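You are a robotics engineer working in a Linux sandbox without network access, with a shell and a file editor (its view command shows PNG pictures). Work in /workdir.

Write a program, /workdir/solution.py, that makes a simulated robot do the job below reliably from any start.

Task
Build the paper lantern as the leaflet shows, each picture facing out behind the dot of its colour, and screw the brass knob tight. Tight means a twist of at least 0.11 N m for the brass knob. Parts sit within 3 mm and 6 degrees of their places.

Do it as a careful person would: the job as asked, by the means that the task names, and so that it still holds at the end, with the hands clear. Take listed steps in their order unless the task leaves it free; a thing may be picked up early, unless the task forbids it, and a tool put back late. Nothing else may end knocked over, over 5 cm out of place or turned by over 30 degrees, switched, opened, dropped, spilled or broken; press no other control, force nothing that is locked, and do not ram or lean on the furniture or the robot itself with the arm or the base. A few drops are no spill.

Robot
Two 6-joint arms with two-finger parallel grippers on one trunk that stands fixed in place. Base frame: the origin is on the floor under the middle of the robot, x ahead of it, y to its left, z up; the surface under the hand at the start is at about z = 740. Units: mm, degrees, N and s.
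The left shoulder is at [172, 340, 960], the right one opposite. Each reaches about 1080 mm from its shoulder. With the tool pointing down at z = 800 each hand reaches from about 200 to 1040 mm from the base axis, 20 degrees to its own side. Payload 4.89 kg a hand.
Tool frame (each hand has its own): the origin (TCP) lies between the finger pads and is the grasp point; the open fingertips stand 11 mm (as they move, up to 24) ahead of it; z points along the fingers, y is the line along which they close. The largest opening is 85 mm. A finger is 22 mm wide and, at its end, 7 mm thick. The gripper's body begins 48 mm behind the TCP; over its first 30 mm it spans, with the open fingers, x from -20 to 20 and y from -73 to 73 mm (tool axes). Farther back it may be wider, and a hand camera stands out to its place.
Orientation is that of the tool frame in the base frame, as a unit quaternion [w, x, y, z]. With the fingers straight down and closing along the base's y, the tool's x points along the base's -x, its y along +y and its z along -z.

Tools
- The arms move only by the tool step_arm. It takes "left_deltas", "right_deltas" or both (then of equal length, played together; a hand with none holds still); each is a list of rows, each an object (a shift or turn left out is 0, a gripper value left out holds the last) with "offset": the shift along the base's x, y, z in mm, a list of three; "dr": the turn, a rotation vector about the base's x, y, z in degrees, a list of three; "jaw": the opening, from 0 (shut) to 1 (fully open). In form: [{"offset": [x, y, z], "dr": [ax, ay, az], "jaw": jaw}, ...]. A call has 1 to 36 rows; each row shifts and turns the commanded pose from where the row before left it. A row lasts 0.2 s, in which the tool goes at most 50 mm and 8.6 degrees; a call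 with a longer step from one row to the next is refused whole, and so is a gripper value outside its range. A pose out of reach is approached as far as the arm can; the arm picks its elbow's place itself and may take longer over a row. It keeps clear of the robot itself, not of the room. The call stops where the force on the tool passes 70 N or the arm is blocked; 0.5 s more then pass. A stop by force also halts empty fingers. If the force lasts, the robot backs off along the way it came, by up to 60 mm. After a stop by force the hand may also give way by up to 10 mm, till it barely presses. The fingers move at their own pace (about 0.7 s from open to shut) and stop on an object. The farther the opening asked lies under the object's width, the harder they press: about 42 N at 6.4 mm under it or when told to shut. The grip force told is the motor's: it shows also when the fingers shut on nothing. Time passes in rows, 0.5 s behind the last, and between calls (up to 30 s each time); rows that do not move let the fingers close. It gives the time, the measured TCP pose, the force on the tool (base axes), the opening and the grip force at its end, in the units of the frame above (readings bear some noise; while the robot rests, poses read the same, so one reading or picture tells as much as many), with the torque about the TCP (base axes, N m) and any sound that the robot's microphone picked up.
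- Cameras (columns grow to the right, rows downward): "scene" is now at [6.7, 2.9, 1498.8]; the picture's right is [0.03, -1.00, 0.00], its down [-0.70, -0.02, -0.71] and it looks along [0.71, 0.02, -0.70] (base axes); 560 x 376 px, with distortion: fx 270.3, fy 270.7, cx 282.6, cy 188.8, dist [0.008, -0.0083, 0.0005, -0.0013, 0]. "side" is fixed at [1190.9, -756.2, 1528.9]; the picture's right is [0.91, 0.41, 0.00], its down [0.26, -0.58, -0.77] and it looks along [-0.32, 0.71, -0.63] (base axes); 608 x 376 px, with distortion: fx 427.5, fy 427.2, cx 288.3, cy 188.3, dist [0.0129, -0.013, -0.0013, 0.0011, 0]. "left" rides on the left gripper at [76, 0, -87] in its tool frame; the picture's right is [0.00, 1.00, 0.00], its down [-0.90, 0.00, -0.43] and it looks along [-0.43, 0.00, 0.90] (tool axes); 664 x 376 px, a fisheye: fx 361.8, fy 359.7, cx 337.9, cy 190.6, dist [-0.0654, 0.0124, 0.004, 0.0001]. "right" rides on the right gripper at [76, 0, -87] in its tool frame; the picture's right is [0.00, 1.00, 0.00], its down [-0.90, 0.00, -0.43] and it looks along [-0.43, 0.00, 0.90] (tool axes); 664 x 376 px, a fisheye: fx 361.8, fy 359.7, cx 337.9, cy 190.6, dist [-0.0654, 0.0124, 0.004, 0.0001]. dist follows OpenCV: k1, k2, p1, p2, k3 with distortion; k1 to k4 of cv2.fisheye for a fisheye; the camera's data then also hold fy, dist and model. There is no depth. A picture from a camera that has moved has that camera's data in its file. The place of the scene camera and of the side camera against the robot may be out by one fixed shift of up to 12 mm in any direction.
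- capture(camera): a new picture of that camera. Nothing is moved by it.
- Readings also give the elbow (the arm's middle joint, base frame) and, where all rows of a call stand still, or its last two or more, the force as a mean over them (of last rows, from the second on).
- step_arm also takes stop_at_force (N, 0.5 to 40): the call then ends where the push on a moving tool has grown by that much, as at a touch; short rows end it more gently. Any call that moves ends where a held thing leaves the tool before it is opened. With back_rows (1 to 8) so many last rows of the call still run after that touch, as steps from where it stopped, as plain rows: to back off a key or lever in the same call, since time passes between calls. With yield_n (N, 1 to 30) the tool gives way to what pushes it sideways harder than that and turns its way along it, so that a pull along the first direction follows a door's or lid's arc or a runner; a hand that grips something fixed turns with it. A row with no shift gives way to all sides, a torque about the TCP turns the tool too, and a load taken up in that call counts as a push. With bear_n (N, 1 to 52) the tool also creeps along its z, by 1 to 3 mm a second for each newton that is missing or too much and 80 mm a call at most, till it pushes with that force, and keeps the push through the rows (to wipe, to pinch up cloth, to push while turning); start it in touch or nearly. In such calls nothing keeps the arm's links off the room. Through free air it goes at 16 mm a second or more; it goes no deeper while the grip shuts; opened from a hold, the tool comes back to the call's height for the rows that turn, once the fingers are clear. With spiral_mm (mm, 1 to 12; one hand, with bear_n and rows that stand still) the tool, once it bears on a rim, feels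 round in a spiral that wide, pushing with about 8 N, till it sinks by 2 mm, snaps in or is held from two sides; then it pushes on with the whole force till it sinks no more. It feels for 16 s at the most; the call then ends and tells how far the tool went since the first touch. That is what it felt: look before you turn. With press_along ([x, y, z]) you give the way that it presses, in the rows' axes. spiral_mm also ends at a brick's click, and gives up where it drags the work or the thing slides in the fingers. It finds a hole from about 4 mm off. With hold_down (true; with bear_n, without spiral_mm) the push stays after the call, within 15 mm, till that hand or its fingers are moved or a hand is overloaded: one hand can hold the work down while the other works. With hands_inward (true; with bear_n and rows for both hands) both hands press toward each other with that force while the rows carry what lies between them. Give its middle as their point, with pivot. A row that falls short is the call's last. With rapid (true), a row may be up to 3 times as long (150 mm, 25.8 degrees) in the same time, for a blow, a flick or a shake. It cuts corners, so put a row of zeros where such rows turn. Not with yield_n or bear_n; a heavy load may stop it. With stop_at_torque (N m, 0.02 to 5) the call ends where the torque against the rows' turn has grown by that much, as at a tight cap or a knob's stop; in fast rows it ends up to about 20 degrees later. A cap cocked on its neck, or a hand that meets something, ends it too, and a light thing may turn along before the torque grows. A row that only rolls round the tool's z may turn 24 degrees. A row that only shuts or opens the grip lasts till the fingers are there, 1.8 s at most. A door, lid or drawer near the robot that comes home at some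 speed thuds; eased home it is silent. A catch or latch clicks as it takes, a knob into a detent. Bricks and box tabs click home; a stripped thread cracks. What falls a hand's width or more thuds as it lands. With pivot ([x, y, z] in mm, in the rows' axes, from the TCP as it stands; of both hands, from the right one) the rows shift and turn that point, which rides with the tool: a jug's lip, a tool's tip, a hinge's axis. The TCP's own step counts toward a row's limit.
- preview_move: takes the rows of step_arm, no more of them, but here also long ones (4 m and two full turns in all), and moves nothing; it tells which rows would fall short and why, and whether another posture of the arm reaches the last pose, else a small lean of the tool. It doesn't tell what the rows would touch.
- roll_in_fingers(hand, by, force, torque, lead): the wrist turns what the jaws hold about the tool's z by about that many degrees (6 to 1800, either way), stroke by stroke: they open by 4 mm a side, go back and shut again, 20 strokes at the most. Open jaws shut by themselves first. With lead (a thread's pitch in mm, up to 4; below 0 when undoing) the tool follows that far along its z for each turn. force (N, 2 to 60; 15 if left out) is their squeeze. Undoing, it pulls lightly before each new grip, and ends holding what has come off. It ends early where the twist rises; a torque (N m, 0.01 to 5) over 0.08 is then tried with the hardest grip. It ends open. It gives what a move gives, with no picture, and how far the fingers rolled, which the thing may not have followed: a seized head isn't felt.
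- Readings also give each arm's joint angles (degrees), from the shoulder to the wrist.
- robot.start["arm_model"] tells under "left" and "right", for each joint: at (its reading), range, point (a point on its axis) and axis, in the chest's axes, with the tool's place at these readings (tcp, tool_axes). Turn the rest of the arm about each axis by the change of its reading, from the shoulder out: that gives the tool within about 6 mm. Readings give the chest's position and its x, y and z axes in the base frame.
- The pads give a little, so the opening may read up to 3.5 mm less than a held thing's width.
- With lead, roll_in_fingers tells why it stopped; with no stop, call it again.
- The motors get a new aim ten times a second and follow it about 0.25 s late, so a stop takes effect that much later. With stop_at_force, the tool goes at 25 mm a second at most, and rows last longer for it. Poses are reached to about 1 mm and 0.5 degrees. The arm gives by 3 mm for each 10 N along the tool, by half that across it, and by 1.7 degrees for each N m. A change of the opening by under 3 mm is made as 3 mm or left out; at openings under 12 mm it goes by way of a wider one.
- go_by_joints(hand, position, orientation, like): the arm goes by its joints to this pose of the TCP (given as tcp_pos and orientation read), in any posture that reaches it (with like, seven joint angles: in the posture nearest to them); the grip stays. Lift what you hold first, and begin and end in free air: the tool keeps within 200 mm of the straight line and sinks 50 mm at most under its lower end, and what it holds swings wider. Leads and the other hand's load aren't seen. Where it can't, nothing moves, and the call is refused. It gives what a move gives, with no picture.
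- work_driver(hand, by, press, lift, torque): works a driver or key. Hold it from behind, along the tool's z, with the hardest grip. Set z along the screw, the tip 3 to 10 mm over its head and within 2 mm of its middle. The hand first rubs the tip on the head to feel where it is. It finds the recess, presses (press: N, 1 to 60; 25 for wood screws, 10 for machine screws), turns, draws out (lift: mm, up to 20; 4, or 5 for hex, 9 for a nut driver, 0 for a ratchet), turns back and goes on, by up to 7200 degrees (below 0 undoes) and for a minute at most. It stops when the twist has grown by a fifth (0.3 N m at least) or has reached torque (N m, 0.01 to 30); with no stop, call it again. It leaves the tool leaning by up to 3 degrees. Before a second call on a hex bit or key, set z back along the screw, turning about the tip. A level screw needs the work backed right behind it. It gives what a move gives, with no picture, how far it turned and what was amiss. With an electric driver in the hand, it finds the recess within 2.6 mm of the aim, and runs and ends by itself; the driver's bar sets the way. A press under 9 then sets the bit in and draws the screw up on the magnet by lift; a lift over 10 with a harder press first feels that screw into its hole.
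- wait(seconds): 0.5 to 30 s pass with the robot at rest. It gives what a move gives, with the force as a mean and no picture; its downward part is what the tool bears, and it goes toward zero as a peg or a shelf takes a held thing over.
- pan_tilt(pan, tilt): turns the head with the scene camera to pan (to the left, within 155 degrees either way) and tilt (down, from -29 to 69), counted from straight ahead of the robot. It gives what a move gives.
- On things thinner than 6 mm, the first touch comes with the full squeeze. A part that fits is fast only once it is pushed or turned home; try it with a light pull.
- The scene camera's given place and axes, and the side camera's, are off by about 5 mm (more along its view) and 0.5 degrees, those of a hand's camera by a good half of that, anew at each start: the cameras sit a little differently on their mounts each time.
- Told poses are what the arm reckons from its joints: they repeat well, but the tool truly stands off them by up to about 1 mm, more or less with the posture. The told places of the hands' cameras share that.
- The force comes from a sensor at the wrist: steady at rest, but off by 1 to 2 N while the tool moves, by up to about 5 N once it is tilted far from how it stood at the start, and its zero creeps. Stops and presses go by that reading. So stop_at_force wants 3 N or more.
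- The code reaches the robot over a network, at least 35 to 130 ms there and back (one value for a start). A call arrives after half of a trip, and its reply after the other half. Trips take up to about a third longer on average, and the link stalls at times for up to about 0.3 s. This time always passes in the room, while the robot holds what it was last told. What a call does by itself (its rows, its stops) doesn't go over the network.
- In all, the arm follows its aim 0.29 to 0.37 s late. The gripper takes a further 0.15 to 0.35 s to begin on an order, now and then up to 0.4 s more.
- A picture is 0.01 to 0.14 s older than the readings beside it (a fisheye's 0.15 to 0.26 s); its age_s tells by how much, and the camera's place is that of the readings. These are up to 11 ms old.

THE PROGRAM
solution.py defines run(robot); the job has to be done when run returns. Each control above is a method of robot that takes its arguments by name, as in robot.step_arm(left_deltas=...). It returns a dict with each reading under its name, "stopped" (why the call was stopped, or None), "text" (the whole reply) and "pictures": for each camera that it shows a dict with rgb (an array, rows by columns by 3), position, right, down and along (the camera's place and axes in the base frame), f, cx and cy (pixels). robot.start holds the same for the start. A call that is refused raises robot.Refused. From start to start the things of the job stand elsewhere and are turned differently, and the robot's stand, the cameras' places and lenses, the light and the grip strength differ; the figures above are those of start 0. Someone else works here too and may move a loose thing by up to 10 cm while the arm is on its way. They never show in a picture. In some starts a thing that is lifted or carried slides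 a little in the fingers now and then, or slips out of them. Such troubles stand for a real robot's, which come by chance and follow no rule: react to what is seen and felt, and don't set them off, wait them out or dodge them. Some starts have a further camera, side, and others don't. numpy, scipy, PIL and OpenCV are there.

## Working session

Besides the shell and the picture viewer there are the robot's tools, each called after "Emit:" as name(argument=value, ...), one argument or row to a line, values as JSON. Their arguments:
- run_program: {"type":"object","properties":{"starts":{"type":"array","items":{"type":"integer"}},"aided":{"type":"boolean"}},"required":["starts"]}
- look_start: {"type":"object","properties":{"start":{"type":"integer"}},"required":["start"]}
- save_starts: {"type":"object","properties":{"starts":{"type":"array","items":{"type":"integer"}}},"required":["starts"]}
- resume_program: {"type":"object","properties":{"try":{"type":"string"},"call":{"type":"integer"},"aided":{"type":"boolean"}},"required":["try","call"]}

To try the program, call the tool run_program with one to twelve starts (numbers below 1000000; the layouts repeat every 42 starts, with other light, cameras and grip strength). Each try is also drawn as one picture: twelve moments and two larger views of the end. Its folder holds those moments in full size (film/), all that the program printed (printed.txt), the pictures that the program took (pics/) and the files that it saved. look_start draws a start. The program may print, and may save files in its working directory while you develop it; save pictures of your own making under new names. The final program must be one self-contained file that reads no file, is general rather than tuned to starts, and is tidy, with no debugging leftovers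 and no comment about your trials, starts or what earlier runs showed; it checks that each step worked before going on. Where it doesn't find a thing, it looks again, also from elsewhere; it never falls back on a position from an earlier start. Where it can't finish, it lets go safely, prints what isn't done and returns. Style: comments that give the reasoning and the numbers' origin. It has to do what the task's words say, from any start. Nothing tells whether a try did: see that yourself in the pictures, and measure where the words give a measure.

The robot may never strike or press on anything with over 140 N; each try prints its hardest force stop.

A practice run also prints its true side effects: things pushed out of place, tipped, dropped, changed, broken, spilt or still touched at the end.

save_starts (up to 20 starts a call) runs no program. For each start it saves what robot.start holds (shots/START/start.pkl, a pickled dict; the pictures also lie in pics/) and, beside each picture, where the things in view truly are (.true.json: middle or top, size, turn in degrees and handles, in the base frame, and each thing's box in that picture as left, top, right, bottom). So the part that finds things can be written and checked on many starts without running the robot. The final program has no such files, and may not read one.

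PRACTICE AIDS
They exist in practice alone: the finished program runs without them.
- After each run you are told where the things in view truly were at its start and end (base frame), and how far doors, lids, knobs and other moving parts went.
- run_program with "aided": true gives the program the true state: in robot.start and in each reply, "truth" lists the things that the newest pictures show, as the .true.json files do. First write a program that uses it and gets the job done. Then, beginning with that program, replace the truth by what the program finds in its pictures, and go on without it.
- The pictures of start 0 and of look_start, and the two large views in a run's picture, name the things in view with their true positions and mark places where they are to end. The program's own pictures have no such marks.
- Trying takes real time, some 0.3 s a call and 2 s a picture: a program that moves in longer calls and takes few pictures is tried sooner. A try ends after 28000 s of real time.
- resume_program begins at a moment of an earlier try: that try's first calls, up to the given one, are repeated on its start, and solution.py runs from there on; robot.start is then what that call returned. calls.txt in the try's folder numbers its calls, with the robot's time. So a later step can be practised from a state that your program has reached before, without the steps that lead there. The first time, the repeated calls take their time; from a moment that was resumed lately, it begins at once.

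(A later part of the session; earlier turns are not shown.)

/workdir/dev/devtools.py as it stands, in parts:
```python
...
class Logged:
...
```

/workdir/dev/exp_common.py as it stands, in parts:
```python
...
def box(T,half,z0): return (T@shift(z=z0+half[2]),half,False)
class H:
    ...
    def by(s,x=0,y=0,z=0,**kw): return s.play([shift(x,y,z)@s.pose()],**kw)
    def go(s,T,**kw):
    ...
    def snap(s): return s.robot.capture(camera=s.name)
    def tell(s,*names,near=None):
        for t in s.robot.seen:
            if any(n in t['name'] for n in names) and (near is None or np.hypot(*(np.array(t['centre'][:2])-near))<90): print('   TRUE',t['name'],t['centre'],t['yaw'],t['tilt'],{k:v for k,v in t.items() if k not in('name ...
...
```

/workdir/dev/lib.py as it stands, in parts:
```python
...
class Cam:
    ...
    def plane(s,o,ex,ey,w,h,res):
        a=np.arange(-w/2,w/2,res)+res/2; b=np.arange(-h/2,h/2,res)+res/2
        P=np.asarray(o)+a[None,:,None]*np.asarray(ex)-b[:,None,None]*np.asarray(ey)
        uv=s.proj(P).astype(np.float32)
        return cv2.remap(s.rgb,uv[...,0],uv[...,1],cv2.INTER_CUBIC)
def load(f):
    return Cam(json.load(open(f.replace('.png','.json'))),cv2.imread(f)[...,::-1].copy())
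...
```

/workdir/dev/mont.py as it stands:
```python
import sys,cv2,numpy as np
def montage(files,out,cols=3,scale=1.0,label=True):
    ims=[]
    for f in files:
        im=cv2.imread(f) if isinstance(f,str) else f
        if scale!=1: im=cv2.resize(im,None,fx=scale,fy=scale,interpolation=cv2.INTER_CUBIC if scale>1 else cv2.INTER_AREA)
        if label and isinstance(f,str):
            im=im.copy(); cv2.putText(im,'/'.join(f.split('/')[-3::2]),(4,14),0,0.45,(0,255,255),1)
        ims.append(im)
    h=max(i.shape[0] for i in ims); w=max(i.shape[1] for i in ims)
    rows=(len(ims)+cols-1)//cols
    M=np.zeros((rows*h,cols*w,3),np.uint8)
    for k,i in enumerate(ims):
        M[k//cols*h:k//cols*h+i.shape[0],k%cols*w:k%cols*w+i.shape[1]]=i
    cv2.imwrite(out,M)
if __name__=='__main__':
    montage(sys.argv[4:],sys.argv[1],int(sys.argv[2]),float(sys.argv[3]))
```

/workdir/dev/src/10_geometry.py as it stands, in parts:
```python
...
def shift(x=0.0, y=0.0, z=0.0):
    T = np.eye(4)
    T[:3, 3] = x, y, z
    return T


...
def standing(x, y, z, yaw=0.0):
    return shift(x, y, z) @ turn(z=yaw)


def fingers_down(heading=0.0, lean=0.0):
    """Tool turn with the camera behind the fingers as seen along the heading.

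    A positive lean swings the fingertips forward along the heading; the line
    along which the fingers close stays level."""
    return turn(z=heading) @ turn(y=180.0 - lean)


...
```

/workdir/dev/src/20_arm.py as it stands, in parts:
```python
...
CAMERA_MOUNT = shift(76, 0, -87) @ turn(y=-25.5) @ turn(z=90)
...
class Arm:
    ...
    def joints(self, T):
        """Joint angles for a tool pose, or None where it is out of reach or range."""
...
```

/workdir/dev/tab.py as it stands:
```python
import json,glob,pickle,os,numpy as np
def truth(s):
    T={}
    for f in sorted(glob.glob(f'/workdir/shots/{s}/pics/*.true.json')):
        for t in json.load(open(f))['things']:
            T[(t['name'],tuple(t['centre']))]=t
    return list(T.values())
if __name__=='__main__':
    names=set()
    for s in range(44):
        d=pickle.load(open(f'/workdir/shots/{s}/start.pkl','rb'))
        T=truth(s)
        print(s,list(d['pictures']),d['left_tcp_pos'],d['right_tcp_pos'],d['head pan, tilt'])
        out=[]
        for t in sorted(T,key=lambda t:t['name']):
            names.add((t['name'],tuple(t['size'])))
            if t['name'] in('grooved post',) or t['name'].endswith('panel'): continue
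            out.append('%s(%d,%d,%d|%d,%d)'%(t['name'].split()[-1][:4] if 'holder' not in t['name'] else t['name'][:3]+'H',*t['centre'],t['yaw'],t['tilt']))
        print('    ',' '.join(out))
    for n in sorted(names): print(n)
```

```bash
cd /workdir; cat dev/src/20_arm.py; cat dev/devtools.py; cat dev/exp_common.py; cat dev/lib.py
```

```text
# ----------------------------------------------------------------------------
# The arms: kinematics, clearance and paths
# ----------------------------------------------------------------------------

TABLE = 740.0
# Link sizes and joint ranges as in robot.start["arm_model"], without its fixed third joint.
UPPER_ARM, FOREARM, SIDE_STEP, WRIST, TOOL = 425.0, 392.0, 134.0, 100.0, 242.0
# The ranges are cut by 5 degrees, and the elbow keeps a bend so that the arm stays in control.
JOINT_LOW = np.array([-165.0, -90.0, 10.0, -61.0, 25.0, -170.0])
JOINT_HIGH = np.array([165.0, 107.0, 159.0, 268.0, 155.0, 170.0])
CAMERA_MOUNT = shift(76, 0, -87) @ turn(y=-25.5) @ turn(z=90)


def fingertip(gap):
    """How far the tips stand ahead of the TCP: they swing on 57 mm links, 24 shut and 11 open."""
    return 24.0 - 57.0 + np.sqrt(57.0 ** 2 - (gap / 2 - 6.0) ** 2)


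def hand_balls(gap):
    """Balls (x, y, z, radius) in the tool frame that cover the gripper and its camera."""
    tip, half = fingertip(gap), gap / 2
    balls = [(0, 0, z, 42) for z in (-105, -145, -185, -225, -265)]
    balls += [(82, 0, -100, 28), (50, 0, -115, 24)]
    for s in (1, -1):
        balls += [(x, s * (half + 3.5), tip - back, 3.6) for x in (-7.5, 0, 7.5) for back in (3.6, 12, 21)]
        balls += [(0, s * (half + 10), tip - 35, 13), (0, s * (half + 18), tip - 52, 16),
                  (0, s * 52, -66, 22), (0, s * 20, -68, 22)]
    return np.array(balls, float)


def box_balls(half, middle=(0, 0, 0)):
    """Balls that fill a box, to stand for a thing in the hand."""
    radius = min(min(half), 12.0)
    axes = [np.linspace(radius - h, h - radius, int((h - radius) // 10) + 1 + (h > radius)) for h in half]
    return np.array([(*np.add(p, middle), radius) for p in itertools.product(*axes)])


class Arm:
    """Closed-form kinematics in the elbow-up posture in which the robot starts."""

    def __init__(self, name):
        self.name = name
        self.side = 1 if name == "left" else -1
        self.foot = np.array([60.0, 420.0 * self.side, 960.0])

    def axes(self, swing):
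        azimuth = -self.side * swing
        out = np.stack([np.cos(azimuth), np.sin(azimuth), 0 * azimuth], -1)
        return out, -self.side * np.cross(UP, out)

    def forward(self, joints):
        """Tool poses and balls that cover the links, for rows of joint angles."""
        q = np.radians(np.atleast_2d(joints))
        out, inward = self.axes(q[:, 0])
        a, b, c, d, e = (v[:, None] for v in (q[:, 1], q[:, 1] + q[:, 2], q[:, 1] + q[:, 2] - q[:, 3],
                                              q[:, 4], q[:, 5]))
        elbow = self.foot + 7 * inward + UPPER_ARM * (out * np.sin(a) + UP * np.cos(a))
        wrist = elbow + FOREARM * (out * np.sin(b) + UP * np.cos(b))
        ahead = out * np.cos(c) - UP * np.sin(c)
        z = inward * np.cos(d) + self.side * np.cross(ahead, inward) * np.sin(d)
        x = -ahead * np.cos(e) + self.side * np.cross(z, ahead) * np.sin(e)
        knuckle = wrist + (SIDE_STEP - 7) * inward
        T = np.tile(np.eye(4), (len(q), 1, 1))
        T[:, :3] = np.stack([x, np.cross(z, x), z, knuckle + WRIST * ahead + TOOL * z], -1)
        shoulder, upper = self.foot + 138 * inward, elbow + 131 * inward
        links = [(shoulder, upper, 56, 6), (elbow + 15 * inward, upper, 60, 3), (elbow, wrist, 44, 10),
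                 (wrist - 20 * inward, knuckle, 44, 4), (knuckle - 20 * ahead, knuckle + WRIST * ahead, 44, 4)]
        balls = [np.c_[p + s * (r - p), np.full(len(q), radius)]
                 for p, r, radius, count in links for s in np.linspace(0, 1, count)]
        return T, np.stack(balls, 1)

    def joints(self, T):
        """Joint angles for a tool pose, or None where it is out of reach or range."""
        z = T[:3, 2]
        hub = T[:3, 3] - TOOL * z - self.foot
        radius = np.hypot(hub[0], hub[1])
        if radius < SIDE_STEP + 50:
            return None
        swing = -self.side * np.arctan2(hub[1], hub[0]) - np.arcsin(SIDE_STEP / radius)
        out, inward = self.axes(swing)
        ahead = unit(self.side * np.cross(inward, z))
        wrist = hub - WRIST * ahead
        r, h = wrist @ out, wrist[2]
        cos_elbow = (r * r + h * h - UPPER_ARM ** 2 - FOREARM ** 2) / (2 * UPPER_ARM * FOREARM)
        if abs(cos_elbow) >= 1:
            return None
        elbow = np.arccos(cos_elbow)
        shoulder = np.arctan2(r, h) - np.arctan2(FOREARM * np.sin(elbow), UPPER_ARM + FOREARM * cos_elbow)
        pitch = np.arctan2(-ahead[2], ahead @ out)
        roll = np.arctan2(self.side * np.cross(z, ahead) @ T[:3, 0], -ahead @ T[:3, 0])
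        q = np.degrees([swing, shoulder, elbow, shoulder + elbow - pitch, np.arccos(z @ inward), roll])
        return q if np.all((q >= JOINT_LOW) & (q <= JOINT_HIGH)) else None

    def balls(self, joints, tool_balls):
        T, links = self.forward(joints)
        centres = tool_balls[:, :3] @ T[:, :3, :3].transpose(0, 2, 1) + T[:, None, :3, 3]
        radii = np.broadcast_to(tool_balls[:, 3:], centres.shape[:2] + (1,))
        return np.concatenate([links, np.concatenate([centres, radii], -1)], 1)


class Room:
    """What an arm must keep clear of: solids (pose, half sizes, round or not) and the other arm's balls."""

    def __init__(self, solids, others):
        self.solids = [(inv(T), np.array(half, float), is_round) for T, half, is_round in solids]
        self.others = others

    def clearance(self, balls):
        """The least gap for each set of balls."""
        centres, radii = balls[..., :3], balls[..., 3]
        squares = ((centres ** 2).sum(-1)[..., None] + (self.others[:, :3] ** 2).sum(-1)
                   - 2 * centres @ self.others[:, :3].T)
        gap = (np.sqrt(np.maximum(squares, 0)) - self.others[:, 3]).min(-1)
        for into, half, is_round in self.solids:
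            gap = np.minimum(gap, distance_to_solid(apply(into, centres), half, is_round))
        return (gap - radii).min(1)


def distance_to_solid(points, half, is_round):
    """From points in its own frame to a box or an upright cylinder; below 0 inside."""
    over = np.abs(points) - half
    if is_round:
        over = np.stack([np.hypot(points[..., 0], points[..., 1]) - half[0], over[..., 2]], -1)
    return np.sqrt((np.maximum(over, 0) ** 2).sum(-1)) + np.minimum(over.max(-1), 0)


def joint_line(a, b, step):
    # The roll moves nothing far from the tool, so it counts for a quarter.
    count = int(np.max(np.abs(b - a) * [1, 1, 1, 0.6, 0.5, 0.25]) / step) + 2
    return np.linspace(a, b, count)


def find_path(arm, start, goal, tool_balls, room, margin=22.0):
    """Joint angles to pass through from start to goal, or None.

    Where an end lies nearer to something than the margin, the gap has to grow
    from there. A blocked straight way is bent by one or two points, raised
    ones first."""
    ends = room.clearance(arm.balls([start, goal], tool_balls))

    def free(a, b):
        q = joint_line(a, b, 1.2)
        need = np.full(len(q), margin)
        for end, gap in zip((start, goal), ends):
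            need = np.minimum(need, gap - 1.5 + 0.8 * np.abs(q - end)[:, :3].max(1))
        return np.all(room.clearance(arm.balls(q, tool_balls)) >= need)

    if free(start, goal):
        return [goal]

    def raised(q, by):
        # Lifting the shoulder raises the hand; the wrist takes the turn back.
        return np.clip(q + [0, -by, 0, -by, 0, 0], JOINT_LOW, JOINT_HIGH)

    rng = np.random.default_rng(0)
    options = []
    for by in (3, 6, 9, 13, 18, 24, 30):
        options += [[raised((start + goal) / 2, by)], [raised(start, by), raised(goal, by)],
                    [raised(start, by)], [raised(goal, by)]]
    for spread in np.linspace(0.3, 1.5, 150):
        options.append([np.clip(raised(start + share * (goal - start), rng.uniform(0, 30))
                                + spread * rng.normal(0, [12, 8, 15, 15, 8, 10]), JOINT_LOW, JOINT_HIGH)
                        for share in np.sort(rng.uniform(0, 1, rng.integers(1, 3)))])
    for points in options:
        way = [start, *points, goal]
        if all(free(a, b) for a, b in zip(way, way[1:])):
            return way[1:]
    return None


"""Development-only wrapper: logs calls and keeps pictures with the readings beside them."""
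import pickle, time, numpy as np, json, os
class Logged:
    def __init__(s,robot,verbose=True):
        s._r=robot; s.start=robot.start; s.Refused=robot.Refused; s.n=0; s.last=robot.start; s.truth={}; s.verbose=verbose; s.t0=time.time()
        os.makedirs('cap',exist_ok=True); s._truth(robot.start)
        s.log=open('log.txt','w')
    def _truth(s,r):
        s.seen=r.get('truth') or []
    def __getattr__(s,name):
        f=getattr(s._r,name)
        def call(**kw):
            r=f(**kw); s.n+=1; s._truth(r)
            if name=='capture':
                pickle.dump(dict(pic=r['pictures'][kw['camera']],camera=kw['camera'],reading={k:v for k,v in s.last.items() if k not in('pictures','text','arm_model')},truth=r.get('truth')),open('cap/%04d.pkl'%s.n,'wb'))
                line='#%d capture %s'%(s.n,kw['camera'])
            else:
                s.last=r
                h='left' if ('left_deltas' in kw or kw.get('hand')=='left') else 'right'
                opts={k:(v if not k.endswith('deltas') else '%d rows'%len(v)) for k,v in kw.items()}
                extra=[f'{k}:{v}' for k,v in r.items() if not k.startswith(('left','right','chest','head','text','clock','pictures','truth','stopped','stops so far'))]
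                line='#%d t=%.0f %s %s -> %s F%s T%s gap %s/%s %s %s'%(s.n,r['clock'],name if name!='step_arm' else '',' '.join(f'{k}={v}' for k,v in opts.items()),r[h+'_tcp_pos'],r[h+'_ft_force'],r[h+'_wrist_torque'],r[h+'_finger_gap'],r[h+'_grip_force'],r['stopped'] or '',' '.join(extra))
            if s.verbose: print(line)
            else: s.log.write(line+'\n'); s.log.flush()
            return r
        return call
import sys; sys.path.insert(0,'/workdir/dev')
exec(open('/workdir/dev/src/10_geometry.py').read()); exec(open('/workdir/dev/src/20_arm.py').read())
from devtools import Logged
from tab import truth as shot_truth
np.set_printoptions(precision=1,suppress=True,linewidth=150)
def box(T,half,z0): return (T@shift(z=z0+half[2]),half,False)
class H:
    solids=[]
    def __init__(s,robot,name): s.robot=robot; s.name=name; s.arm=Arm(name); s.load=np.zeros((0,4))
    def pose(s):
        r=s.robot.last; q=r[s.name+'_orientation']; T=shift(*r[s.name+'_tcp_pos']); T[:3,:3]=Rotation.from_quat([*q[1:],q[0]]).as_matrix(); return T
    def q(s): return np.delete(s.robot.last[s.name+'_joint angles'],2)
    def rows(s,rows,**kw): return s.robot.step_arm(**{s.name+'_deltas':rows},**kw)
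    def play(s,poses,step=45,settle=2,jaw=None,**kw):
        rows=[]; A=s.pose()
        for B in poses:
            d,a=apart(A,B); n=int(max(d/step,a/8))+1
            rows+=[dict(offset=list((B[:3,3]-A[:3,3])/n),dr=list(rotvec(B@inv(A))/n)) for _ in range(n)]; A=B
        rows+=[{} for _ in range(settle)]
        if jaw is not None: rows[0]['jaw']=jaw/85
        for k in range(0,len(rows),36):
            r=s.rows(rows[k:k+36],**kw)
            if r['stopped']: break
        return r
    def to(s,T,**kw): return s.play([T],**kw)
    def fine(s,T):
        for k in range(3):
            d,a=apart(s.pose(),T)
            if d<0.25 and a<0.15: break
            s.to(T,step=10)
    def by(s,x=0,y=0,z=0,**kw): return s.play([shift(x,y,z)@s.pose()],**kw)
    def go(s,T,**kw):
        other=Arm('left' if s.name=='right' else 'right')
        room=Room(H.solids+[(shift(700,0,640),(900,900,100),False)],other.balls(np.delete(s.robot.last[other.name+'_joint angles'],2),hand_balls(85))[0])
        way=find_path(s.arm,s.q(),s.arm.joints(T),np.r_[hand_balls(s.robot.last[s.name+'_finger_gap']),s.load],room); assert way is not None
        poses=[]; a=s.q()
        for b in way:
            A,B=s.arm.forward([a,b])[0]; n=int(max(np.abs(b-a).max()/7,apart(A,B)[0]/40,apart(A,B)[1]/7.5))+2
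            poses+=list(s.arm.forward(np.linspace(a,b,n))[0][1:]); a=b
        return s.play(poses[:-1]+[T],**kw)
    def jaw(s,mm): return s.rows([dict(jaw=mm/85)])
    def snap(s): return s.robot.capture(camera=s.name)
    def tell(s,*names,near=None):
        for t in s.robot.seen:
            if any(n in t['name'] for n in names) and (near is None or np.hypot(*(np.array(t['centre'][:2])-near))<90): print('   TRUE',t['name'],t['centre'],t['yaw'],t['tilt'],{k:v for k,v in t.items() if k not in('name','centre','yaw','tilt','size','box','foot_top_z')} or '')
def best(h,poses,gs):
    c=[]
    for G in gs:
        q=[h.arm.joints(T@G) for T in poses]
        if all(a is not None for a in q): c.append((sum(abs(a[5]) for a in q),len(c),G))
    return min(c)[2]
def held(G,half,mid):
    b=box_balls(half,mid); b[:,:3]=apply(inv(G),b[:,:3]); return b
import numpy as np, json, cv2, pickle
from scipy.spatial.transform import Rotation as Rot
def quat2R(q): return Rot.from_quat([q[1],q[2],q[3],q[0]]).as_matrix()
DOWN=np.diag([-1.,1,-1])
def Rz(a): return Rot.from_euler('z',a,degrees=True).as_matrix()
def Ry(a): return Rot.from_euler('y',a,degrees=True).as_matrix()
def Rx(a): return Rot.from_euler('x',a,degrees=True).as_matrix()
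CAM_AT=np.array([76,0,-87.]); CAM_ALONG=np.array([-0.431,0,0.9023])
class Cam:
    def __init__(s,p,rgb=None):
        s.pos=np.array(p['position'],float); s.R=np.array([p['right'],p['down'],p['along']],float)
        u,_,vt=np.linalg.svd(s.R); s.R=u@vt
        s.f=p['f']; s.fy=p.get('fy',p['f']); s.cx=p['cx']; s.cy=p['cy']; s.d=np.array(p.get('dist',[0]*5),float); s.fish=p.get('model')=='fisheye'
        s.rgb=p.get('rgb',rgb)
    def proj(s,P):
        c=(np.asarray(P,float)-s.pos)@s.R.T
        if s.fish:
            r=np.hypot(c[...,0],c[...,1])+1e-9; t=np.arctan2(r,c[...,2]); t2=t*t
            k=t*(1+t2*(s.d[0]+t2*(s.d[1]+t2*(s.d[2]+t2*s.d[3]))))/r
            x,y=c[...,0]*k,c[...,1]*k
        else:
            a,b=c[...,0]/c[...,2],c[...,1]/c[...,2]; r2=a*a+b*b; k1,k2,p1,p2,k3=s.d
            k=1+r2*(k1+r2*(k2+r2*k3)); x=a*k+2*p1*a*b+p2*(r2+2*a*a); y=b*k+p1*(r2+2*b*b)+2*p2*a*b
        return np.stack([s.f*x+s.cx,s.fy*y+s.cy],-1)
    def ray(s,uv):
        uv=np.asarray(uv,float); K=np.array([[s.f,0,s.cx],[0,s.fy,s.cy],[0,0,1]])
        f=cv2.fisheye.undistortPoints if s.fish else cv2.undistortPoints
        n=f(uv.reshape(-1,1,2),K,s.d).reshape(uv.shape)
        d=np.concatenate([n,np.ones(n.shape[:-1]+(1,))],-1)@s.R
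        return d/np.linalg.norm(d,axis=-1,keepdims=True)
    def onz(s,uv,z):
        d=s.ray(uv); return s.pos+d*((z-s.pos[2])/d[...,2:3])
    def plane(s,o,ex,ey,w,h,res):
        a=np.arange(-w/2,w/2,res)+res/2; b=np.arange(-h/2,h/2,res)+res/2
        P=np.asarray(o)+a[None,:,None]*np.asarray(ex)-b[:,None,None]*np.asarray(ey)
        uv=s.proj(P).astype(np.float32)
        return cv2.remap(s.rgb,uv[...,0],uv[...,1],cv2.INTER_CUBIC)
def load(f):
    return Cam(json.load(open(f.replace('.png','.json'))),cv2.imread(f)[...,::-1].copy())
class Dev:
    def __init__(s,robot): s.robot=robot; s.r=robot.start; s.n=0
    def pose(s,h): return np.array(s.r[h+'_tcp_pos']),quat2R(s.r[h+'_orientation'])
    def move(s,h,p,R=None,jaw=None,step=45,hold=0,**kw):
        p0,R0=s.pose(h); R=R0 if R is None else R
        d=np.array(p)-p0; w=Rot.from_matrix(R@R0.T).as_rotvec(degrees=True)
        n=int(max(np.linalg.norm(d)/step,np.linalg.norm(w)/8))+1
        rows=[dict(offset=list(d/n),dr=list(w/n)) for _ in range(n)]+[{} for _ in range(hold)]
        if jaw is not None: rows[0]['jaw']=jaw
        s.r=s.robot.step_arm(**{h+'_deltas':rows},**kw)
        s.say(h,np.round(p,1)); return s.r
    def say(s,h,*a):
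        r=s.r; print(h[0],*a,'->',r[h+'_tcp_pos'],'F',r[h+'_ft_force'],'T',r[h+'_wrist_torque'],'gap',r[h+'_finger_gap'],r[h+'_grip_force'],r['stopped'] or '',*[f'{k}:{v}' for k,v in r.items() if not k.startswith(('left','right','chest','head','text','clock','pictures','truth','stopped'))])
    def jaw(s,h,mm):
        s.r=s.robot.step_arm(**{h+'_deltas':[dict(jaw=mm/85)]}); s.say(h,'jaw',mm)
    def view(s,h,target,dist,R):
        s.move(h,np.array(target)-R@(CAM_AT+CAM_ALONG*dist),R)
    def snap(s,h,name):
        p=s.robot.capture(camera=h); s.truth=p.get('truth'); p=p['pictures'][h]
        cv2.imwrite(name+'.png',p['rgb'][...,::-1])
        d={k:(np.asarray(v).tolist()) for k,v in p.items() if k!='rgb'}
        if h in('left','right'): d['tcp']=s.r[h+'_tcp_pos']; d['quat']=s.r[h+'_orientation']
        json.dump(d,open(name+'.json','w')); return Cam(p)
```

View /workdir/start0/pics/000_scene.png

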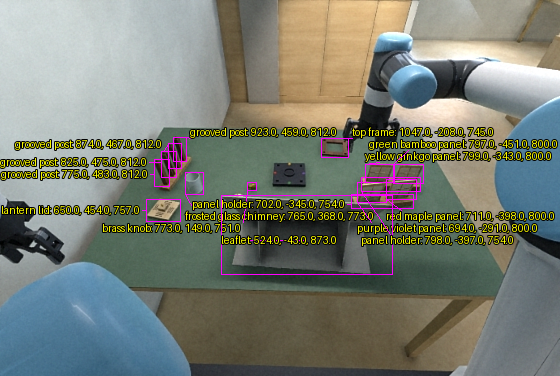

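```bash
cd /workdir; ls runs/005_start10/pics runs/006_start10 runs/011_start1 runs/011_start1/*/ | head -150; tail -30 runs/011_start1/printed.txt | cut -c1-260
```

```text
runs/005_start10/pics:
000_left.json
000_left.png
000_right.json
000_right.png
000_scene.json
000_scene.png
000_side.json
000_side.png
003_right.json
003_right.png
006_right.json
006_right.png
008_right.json
008_right.png
010_right.json
010_right.png
013_right.json
013_right.png
015_right.json
015_right.png

runs/006_start10:
base_obl.json
base_obl.png
base_top.json
base_top.png
calls.txt
candle_obl.json
candle_obl.png
chim_obl.json
chim_obl.png
chim_top.json
chim_top.png
film
film.png
frame_obl.json
frame_obl.png
frame_top.json
frame_top.png
knob_obl.json
knob_obl.png
knob_top.json
knob_top.png
lid_obl.json
lid_obl.png
lid_top.json
lid_top.png
pan_back.json
pan_back.png
pan_obl.json
pan_obl.png
pan_top.json
pan_top.png
pics
posts_obl.json
posts_obl.png
posts_top.json
posts_top.png
printed.txt
solution.py

runs/011_start1:
calls.txt
cap
film
film.png
log.txt
pics
printed.txt
solution.py

runs/011_start1/cap/:
0008.pkl
0012.pkl
0022.pkl
0026.pkl
0029.pkl
0031.pkl
0034.pkl
0036.pkl
0039.pkl
0041.pkl
0043.pkl
0046.pkl
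0049.pkl
0052.pkl
0054.pkl
0057.pkl
0059.pkl
0061.pkl
0064.pkl

runs/011_start1/film/:
00_53s.png
01_69s.png
02_87s.png
03_99s.png
04_132s.png
05_164s.png
06_195s.png
07_235s.png
08_276s.png
09_307s.png
10_366s.png
11_427s.png

runs/011_start1/pics/:
195_right.json
195_right.png
199_right.json
199_right.png
210_right.json
210_right.png
215_right.json
215_right.png
218_right.json
218_right.png
220_right.json
220_right.png
223_right.json
223_right.png
225_right.json
225_right.png
229_right.json
229_right.png
231_right.json
231_right.png
233_right.json
233_right.png
236_right.json
236_right.png
239_left.json
239_left.png
243_left.json
243_left.png
245_left.json
245_left.png
248_left.json
248_left.png
250_left.json
250_left.png
252_left.json
252_left.png
255_left.json
255_left.png
   TRUE yellow ginkgo panel [798.0, -51.0, 812.0] 90.0 0 
   TRUE red maple panel [750.0, -2.0, 812.0] 180.0 0 
   TRUE green bamboo panel [702.0, -50.0, 812.0] -90.0 0 
   TRUE purple violet panel [750.0, -98.0, 812.0] -1.0 0 
   TRUE top frame [750.0, -50.0, 873.0] 0.0 0 
#47 t=400  right_deltas=15 rows -> [400.3, -300.5, 1119.5] F[-0.7, 0.1, 0.2] T[0.01, -0.09, 0.0] gap 44.7/0.0  
#48 t=405  left_deltas=19 rows -> [876.6, 287.3, 835.3] F[0.0, 0.3, 0.4] T[-0.06, 0.01, 0.01] gap 50.1/0.1  
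#49 capture left
#50 t=407  left_deltas=6 rows -> [877.4, 286.3, 776.6] F[0.0, 0.0, -0.1] T[-0.01, 0.0, 0.0] gap 50.1/0.1  
#51 t=408  left_deltas=1 rows -> [877.4, 286.2, 776.7] F[0.1, -0.3, 0.2] T[0.04, 0.02, 0.01] gap 26.1/41.7  
#52 capture left
#53 t=410  left_deltas=7 rows -> [877.0, 286.3, 816.8] F[-0.2, -0.4, -1.1] T[0.06, -0.03, -0.01] gap 26.1/42.0  
#54 capture left
   TRUE lantern lid [877.0, 286.0, 798.0] 98.0 0 
#55 t=414  left_deltas=14 rows -> [750.5, -49.5, 935.4] F[-0.1, 0.0, -0.2] T[0.0, 0.0, 0.0] gap 26.1/42.0  
#56 t=416  left_deltas=3 rows -> [749.5, -50.5, 923.1] F[0.0, 0.3, -0.1] T[-0.04, 0.0, 0.02] gap 26.1/42.1  
#57 capture left
   TRUE lantern lid [749.0, -51.0, 904.0] 90.0 1 
#58 t=421  left_deltas=21 rows stop_at_force=6 -> [750.0, -50.6, 908.5] F[-0.5, -0.2, 1.4] T[0.06, -0.08, 0.0] gap 26.1/42.0 stopped in row 21 (left hand): the force on the tool changed by as much as was asked; the commanded pose now lies on the row's line, as
#59 capture left
   TRUE lantern lid [750.0, -51.0, 890.0] 90.0 0 
#60 t=423  left_deltas=5 rows bear_n=10 -> [750.1, -50.6, 908.5] F[-1.0, 0.2, 9.5] T[0.12, 0.05, 0.01] gap 26.1/42.1  
#61 capture left
   TRUE lantern lid [750.0, -51.0, 889.0] 90.0 0 
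#62 t=425  left_deltas=1 rows -> [750.0, -50.6, 908.5] F[-0.5, -0.1, 0.6] T[0.01, -0.07, 0.01] gap 44.7/0.1  
#63 t=427  left_deltas=4 rows -> [750.1, -50.8, 963.8] F[-0.3, -0.1, -0.7] T[0.02, -0.04, -0.01] gap 44.7/0.1  
#64 capture left
   TRUE top frame [750.0, -50.0, 873.0] 0.0 0 
   TRUE lantern lid [750.0, -51.0, 889.0] 90.0 0 
   TRUE brass knob [773.0, 138.0, 751.0] -155.0 103 
```

```bash
cd /workdir; python dev/mont.py /tmp/a.png 2 1.3 runs/006_start10/knob_obl.png runs/006_start10/knob_top.png runs/006_start10/lid_obl.png runs/006_start10/lid_top.png;  python dev/mont.py /tmp/b.png 2 1.3 runs/005_start10/pics/006_right.png runs/005_start10/pics/008_right.png runs/005_start10/pics/010_right.png runs/005_start10/pics/013_right.png; tail -3 runs/011_start1/calls.txt | cut -c1-200; cat dev/caps.py; cat dev/pr.sh
```

```text
212 425.3 s step_arm
213 426.8 s step_arm
214 426.9 s capture
import sys,pickle,cv2,glob
sys.path.insert(0,'/workdir/dev')
from mont import montage
run=glob.glob('/workdir/runs/%s*'%sys.argv[1])[0]; cols=int(sys.argv[2]); sc=float(sys.argv[3]); ims=[]
for n in sys.argv[4:]:
    im=pickle.load(open('%s/cap/%04d.pkl'%(run,int(n)),'rb'))['pic']['rgb'][...,::-1].copy()
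    cv2.putText(im,n,(3,14),0,.5,(0,255,255)); ims.append(im)
montage(ims,'/tmp/m.png',cols,sc)
#!/bin/bash
sed 's/_deltas=/ /; s/the force on the tool changed.*got/TOUCH/; s/hardest press of base, trunk or arm so far/HP/; s/stopped in row/row/' /workdir/runs/$1*/printed.txt | grep -v '^#[0-9]* capture' | cut -c1-${2:-260}
```

View /tmp/a.png

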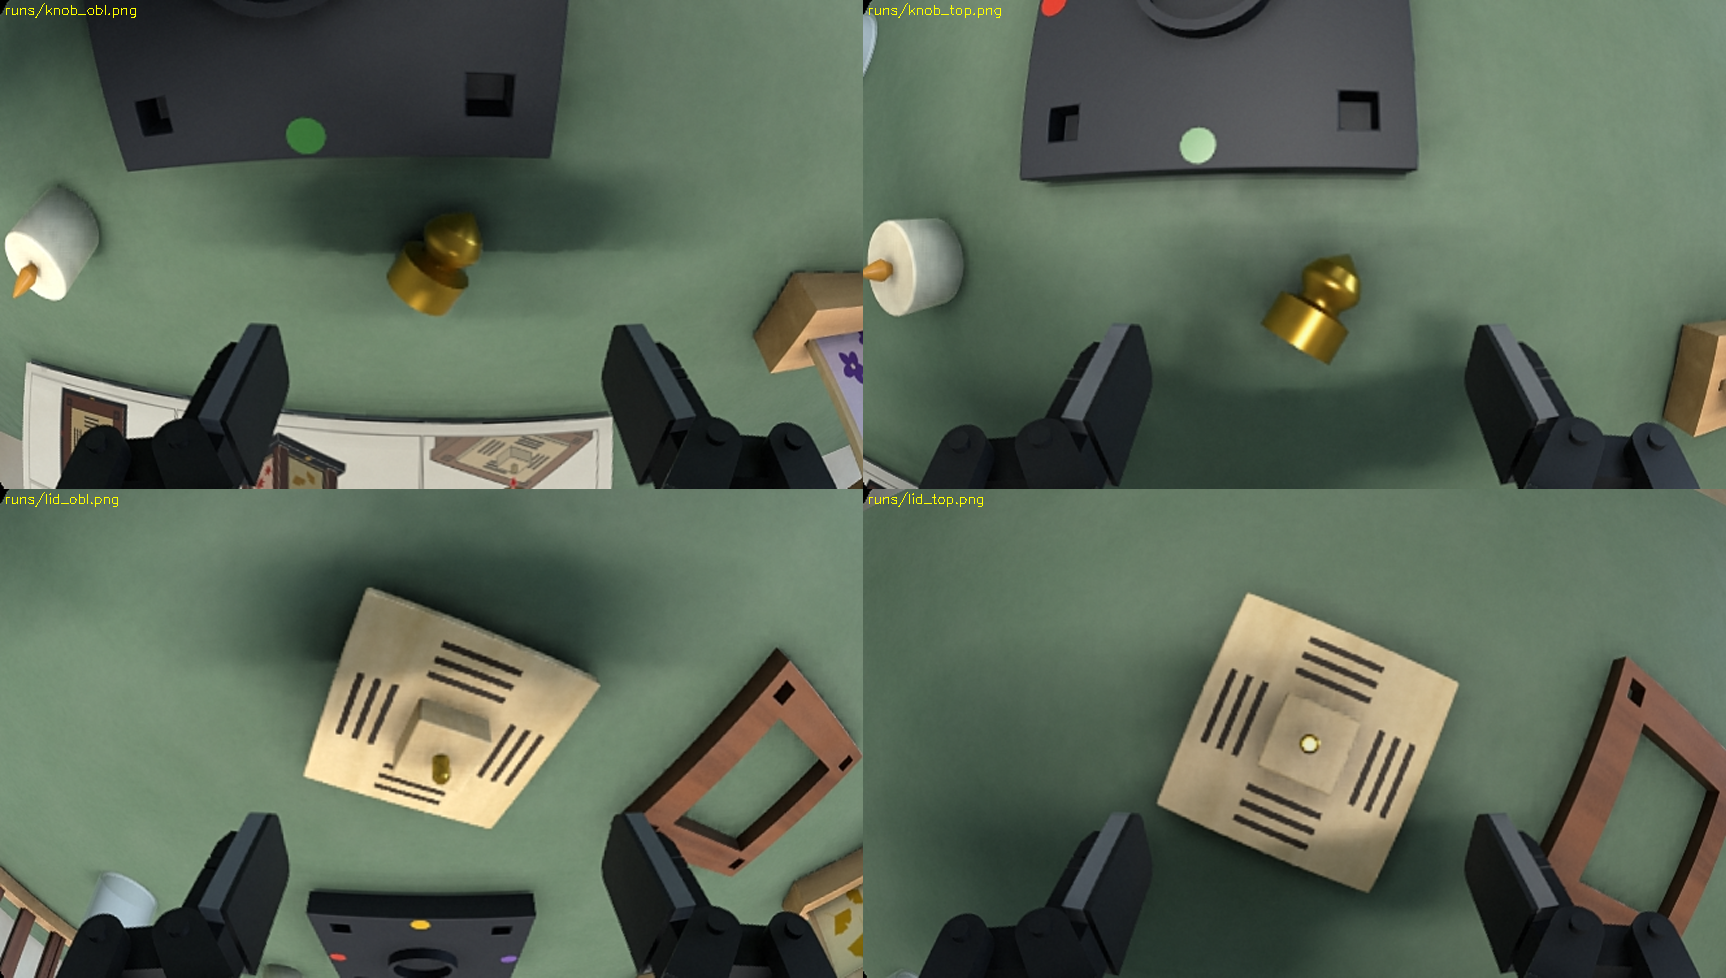

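View /tmp/b.png

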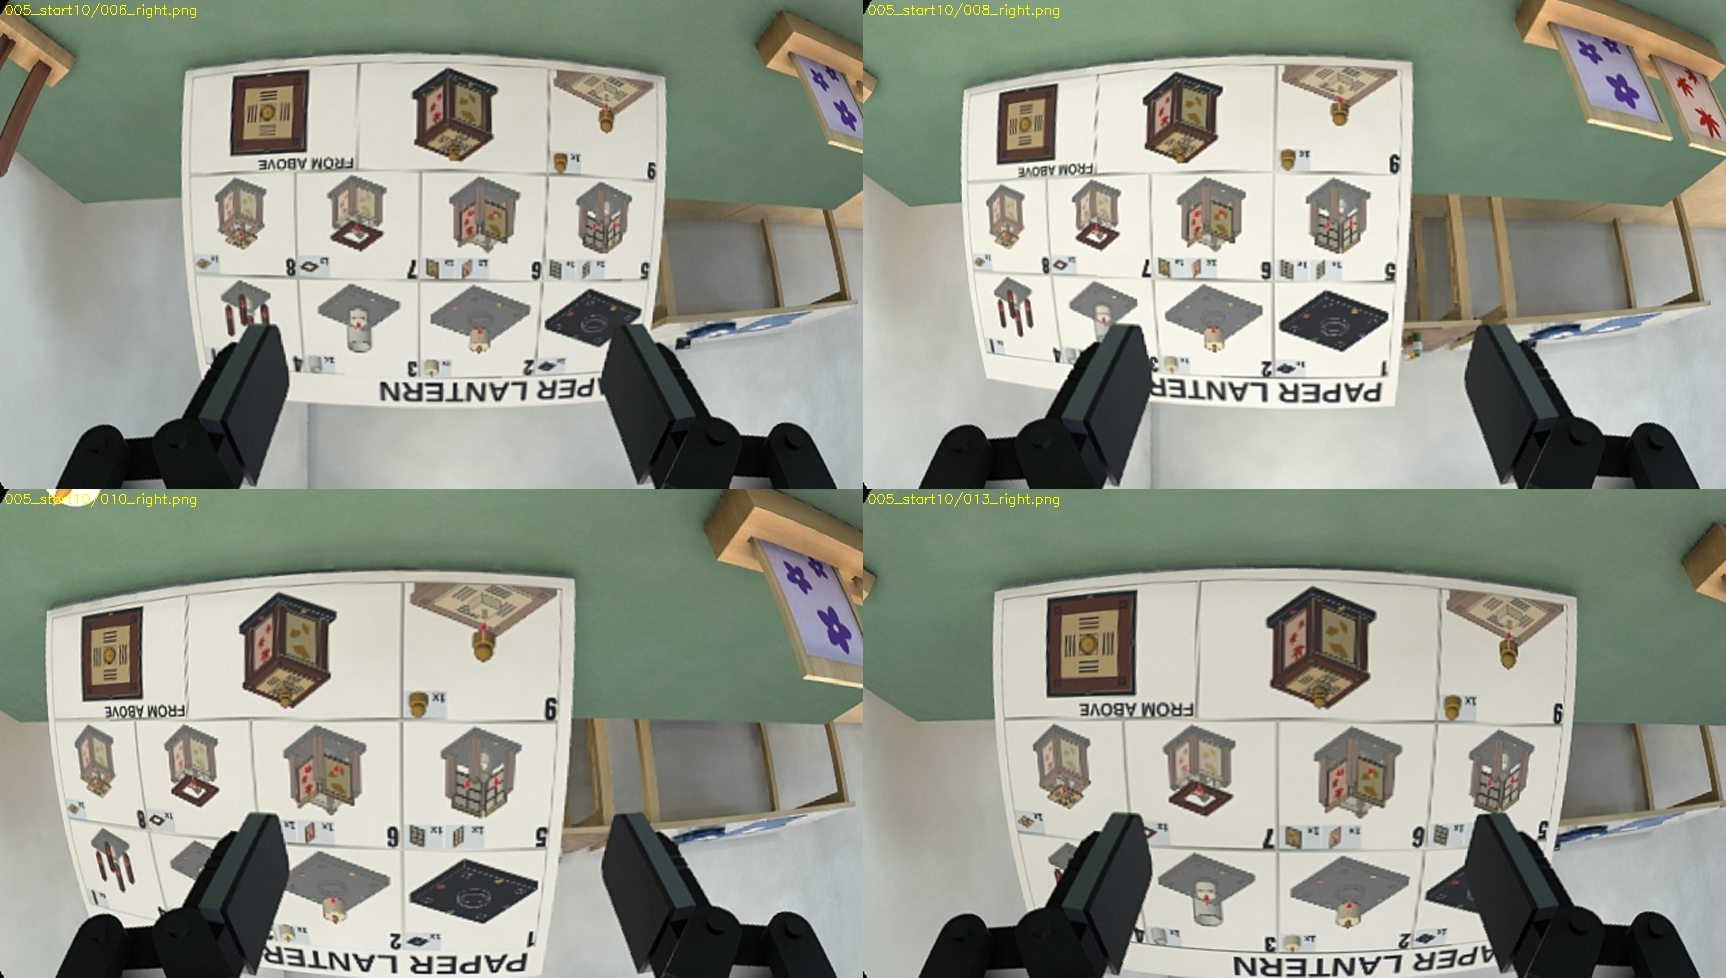

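```bash
cd /workdir; cat > solution.py <<'EOF'
exec(open('/workdir/dev/exp_common.py').read())
def look(h,target,dist,heading,lean=-25.5):
    T=fingers_down(heading,lean); C=T@CAMERA_MOUNT
    return shift(*(np.array(target)-C[:3,3]-C[:3,2]*dist))@T
def run(robot):
    robot=Logged(robot,True); L,R=H(robot,'left'),H(robot,'right')
    B=standing(750,-50,0,90)
    H.solids=[box(standing(401,-86,0,90),(210,96,133),740),box(B,(62,62,85),740)]
    L.by(z=40)
    for hd,lean,dist in ((0,-25.5,135),(90,-25.5,135),(-60,-25.5,135),(0,10,150),(90,10,150)):
        T=look(L,(773,138,751),dist,hd,lean)
        print(T[:3,3],L.arm.joints(T))
        L.go(T,jaw=85); L.snap(); L.tell('knob')
    print(robot.seen)
EOF
```

```text
(no output)
```

Emit:
resume_program(
  try="011_start1",
  call=214,
  aided=true,
)

```text
start 1: the program ran to its end; ended at 449 s after 11 calls; force stops 0; side effects: none; picture: runs/012_start1/film.png
truly, at the start (base frame, mm): battery candle middle [641.0, -157.0, 765.0], turned 63.0 degrees; frosted glass chimney middle [563.0, 135.0, 773.0], turned -43.0 degrees; grooved post middle [629.0, 368.0, 812.0], turned 79.0 degrees; grooved post middle [579.0, 377.0, 812.0], turned -11.0 degrees; grooved post middle [530.0, 387.0, 812.0], turned -101.0 degrees; grooved post middle [481.0, 396.0, 812.0], turned -11.0 degrees; yellow ginkgo panel middle [720.0, -416.0, 800.0], turned 87.0 degrees; red maple panel middle [622.0, -387.0, 800.0], turned 88.0 degrees; green bamboo panel middle [714.0, -524.0, 800.0], turned 87.0 degrees; purple violet panel middle [626.0, -279.0, 800.0], turned 88.0 degrees; top frame middle [784.0, -239.0, 745.0], turned -8.0 degrees; lantern lid middle [877.0, 287.0, 757.0], turned 98.0 degrees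; brass knob middle [773.0, 138.0, 751.0], turned -155.0 degrees; panel holder middle [624.0, -333.0, 754.0], turned 88.0 degrees; leaflet middle [401.0, -86.0, 873.0], turned 90.0 degrees; post holder middle [555.0, 382.0, 749.0], turned 79.0 degrees
truly, at the end (base frame, mm): battery candle middle [750.0, -50.0, 783.0], turned 63.0 degrees; frosted glass chimney middle [750.0, -50.0, 791.0], turned -43.0 degrees; grooved post middle [798.0, -98.0, 812.0], turned 90.0 degrees; grooved post middle [798.0, -2.0, 812.0], turned 180.0 degrees; grooved post middle [702.0, -2.0, 812.0], turned -90.0 degrees; grooved post middle [702.0, -98.0, 812.0], turned 1.0 degrees; yellow ginkgo panel middle [798.0, -51.0, 812.0], turned 90.0 degrees; red maple panel middle [750.0, -2.0, 812.0], turned 180.0 degrees; green bamboo panel middle [702.0, -50.0, 812.0], turned -90.0 degrees; purple violet panel middle [750.0, -98.0, 812.0], turned -1.0 degrees; top frame middle [750.0, -50.0, 873.0], turned 0.0 degrees; lantern lid middle [750.0, -51.0, 889.0], turned 90.0 degrees; brass knob middle [773.0, 138.0, 751.0], turned -155.0 degrees; iron lantern base middle [750.0, -50.0, 753.0], turned 90.0 degrees; post holder middle [555.0, 382.0, 749.0], turned 79.0 degrees; leaflet middle [401.0, -86.0, 873.0], turned 90.0 degrees
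116.2  99.7 104.6]
#10 t=449  left_deltas=16 rows -> [773.3, 140.7, 800.2] F[-0.4, -0.4, 0.1] T[0.05, -0.05, 0.0] gap 84.9/0.0  
#11 capture left
   TRUE brass knob [773.0, 138.0, 751.0] -155.0 103 
[{'name': 'battery candle', 'centre': [750.0, -50.0, 783.0], 'size': [38.0, 38.0, 50.0], 'yaw': 63.0, 'tilt': 0, 'foot_top_z': [758.0, 808.0]}, {'name': 'frosted glass chimney', 'centre': [750.0, -50.0, 791.0], 'size': [55.0, 55.0, 66.0], 'yaw': -43.0, 'tilt': 0, 'foot_top_z': [758.0, 824.0]}, {'name': 'grooved post', 'centre': [798.0, -98.0, 812.0], 'size': [18.0, 18.0, 130.0], 'yaw': 90.0, 'tilt': 0, 'foot_top_z': [747.0, 877.0]}, {'name': 'grooved post', 'centre': [798.0, -2.0, 812.0], 'size': [18.0, 18.0, 130.0], 'yaw': 180.0, 'tilt': 0, 'foot_top_z': [747.0, 878.0]}, {'name': 'grooved post', 'centre': [702.0, -2.0, 812.0], 'size': [18.0, 18.0, 130.0], 'yaw': -90.0, 'tilt': 0, 'foot_top_z': [747.0, 878.0]}, {'name': 'grooved post', 'centre': [702.0, -98.0, 812.0], 'size': [18.0, 18.0, 130.0], 'yaw': 1.0, 'tilt': 0, 'foot_top_z': [747.0, 878.0]}, {'name': 'yellow ginkgo panel', 'centre': [798.0, -51.0, 812.0], 'size': [85.0, 4.0, 108.0], 'yaw': 90.0, 'tilt': 0, 'foot_top_z': [758.0, 866.0]}, {'name': 'red maple panel', 'centre': [750.0, -2.0, 812.0], 'size': [85.0, 4.0, 108.0], 'yaw': 180.0, 'tilt': 0, 'foot_top_z': [758.0, 866.0]}, {'name': 'green bamboo panel', 'centre': [702.0, -50.0, 812.0], 'size': [85.0, 4.0, 108.0], 'yaw': -90.0, 'tilt': 0, 'foot_top_z': [758.0, 866.0]}, {'name': 'purple violet panel', 'centre': [750.0, -98.0, 812.0], 'size': [85.0, 4.0, 108.0], 'yaw': -1.0, 'tilt': 0, 'foot_top_z': [758.0, 866.0]}, {'name': 'top frame', 'centre': [750.0, -50.0, 873.0], 'size': [120.0, 120.0, 11.0], 'yaw': 0.0, 'tilt': 0, 'foot_top_z': [868.0, 879.0]}, {'name': 'lantern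 lid', 'centre': [750.0, -51.0, 889.0], 'size': [84.0, 84.0, 35.0], 'yaw': 90.0, 'tilt': 0, 'foot_top_z': [872.0, 907.0]}, {'name': 'brass knob', 'centre': [773.0, 138.0, 751.0], 'size': [25.0, 25.0, 33.0], 'yaw': -155.0, 'tilt': 103, 'foot_top_z': [733.0, 769.0]}, {'name': 'iron lantern base', 'centre': [750.0, -50.0, 753.0], 'size': [132.0, 132.0, 26.0], 'yaw': 90.0, 'tilt': 0, 'foot_top_z': [740.0, 766.0]}, {'name': 'post holder', 'centre': [555.0, 382.0, 749.0], 'size': [44.0, 200.0, 18.0], 'yaw': 79.0, 'tilt': 0, 'foot_top_z': [740.0, 758.0]}, {'name': 'leaflet', 'centre': [401.0, -86.0, 873.0], 'size': [420.0, 193.0, 265.0], 'yaw': 90.0, 'tilt': 0, 'foot_top_z': [740.0, 1005.0]}]
```

```bash
cd /workdir; cat > /tmp/k.py <<'EOF'
import sys,pickle,cv2,numpy as np
sys.path.insert(0,'/workdir/dev')
from lib import Cam
ims=[]
for n in (3,5,7,9,11):
    d=pickle.load(open('runs/012_start1/cap/%04d.pkl'%n,'rb')); c=Cam(d['pic'])
    im=c.plane([773,138,751],[1,0,0],[0,1,0],60,60,0.12)[...,::-1].copy()
    for k in range(0,61,10):
        p=int(k/0.12); cv2.line(im,(p,0),(p,8),(255,255,255)); cv2.line(im,(0,p),(8,p),(255,255,255))
    cv2.drawMarker(im,(250,250),(0,0,255))
    ims.append(im)
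ims.append(cv2.resize(d['pic']['rgb'][:,144:520,::-1],(500,500)))
cv2.imwrite('/tmp/m.png',np.vstack([np.hstack(ims[:3]),np.hstack(ims[3:])]))
EOF
python /tmp/k.py
```

```text
(no output)
```

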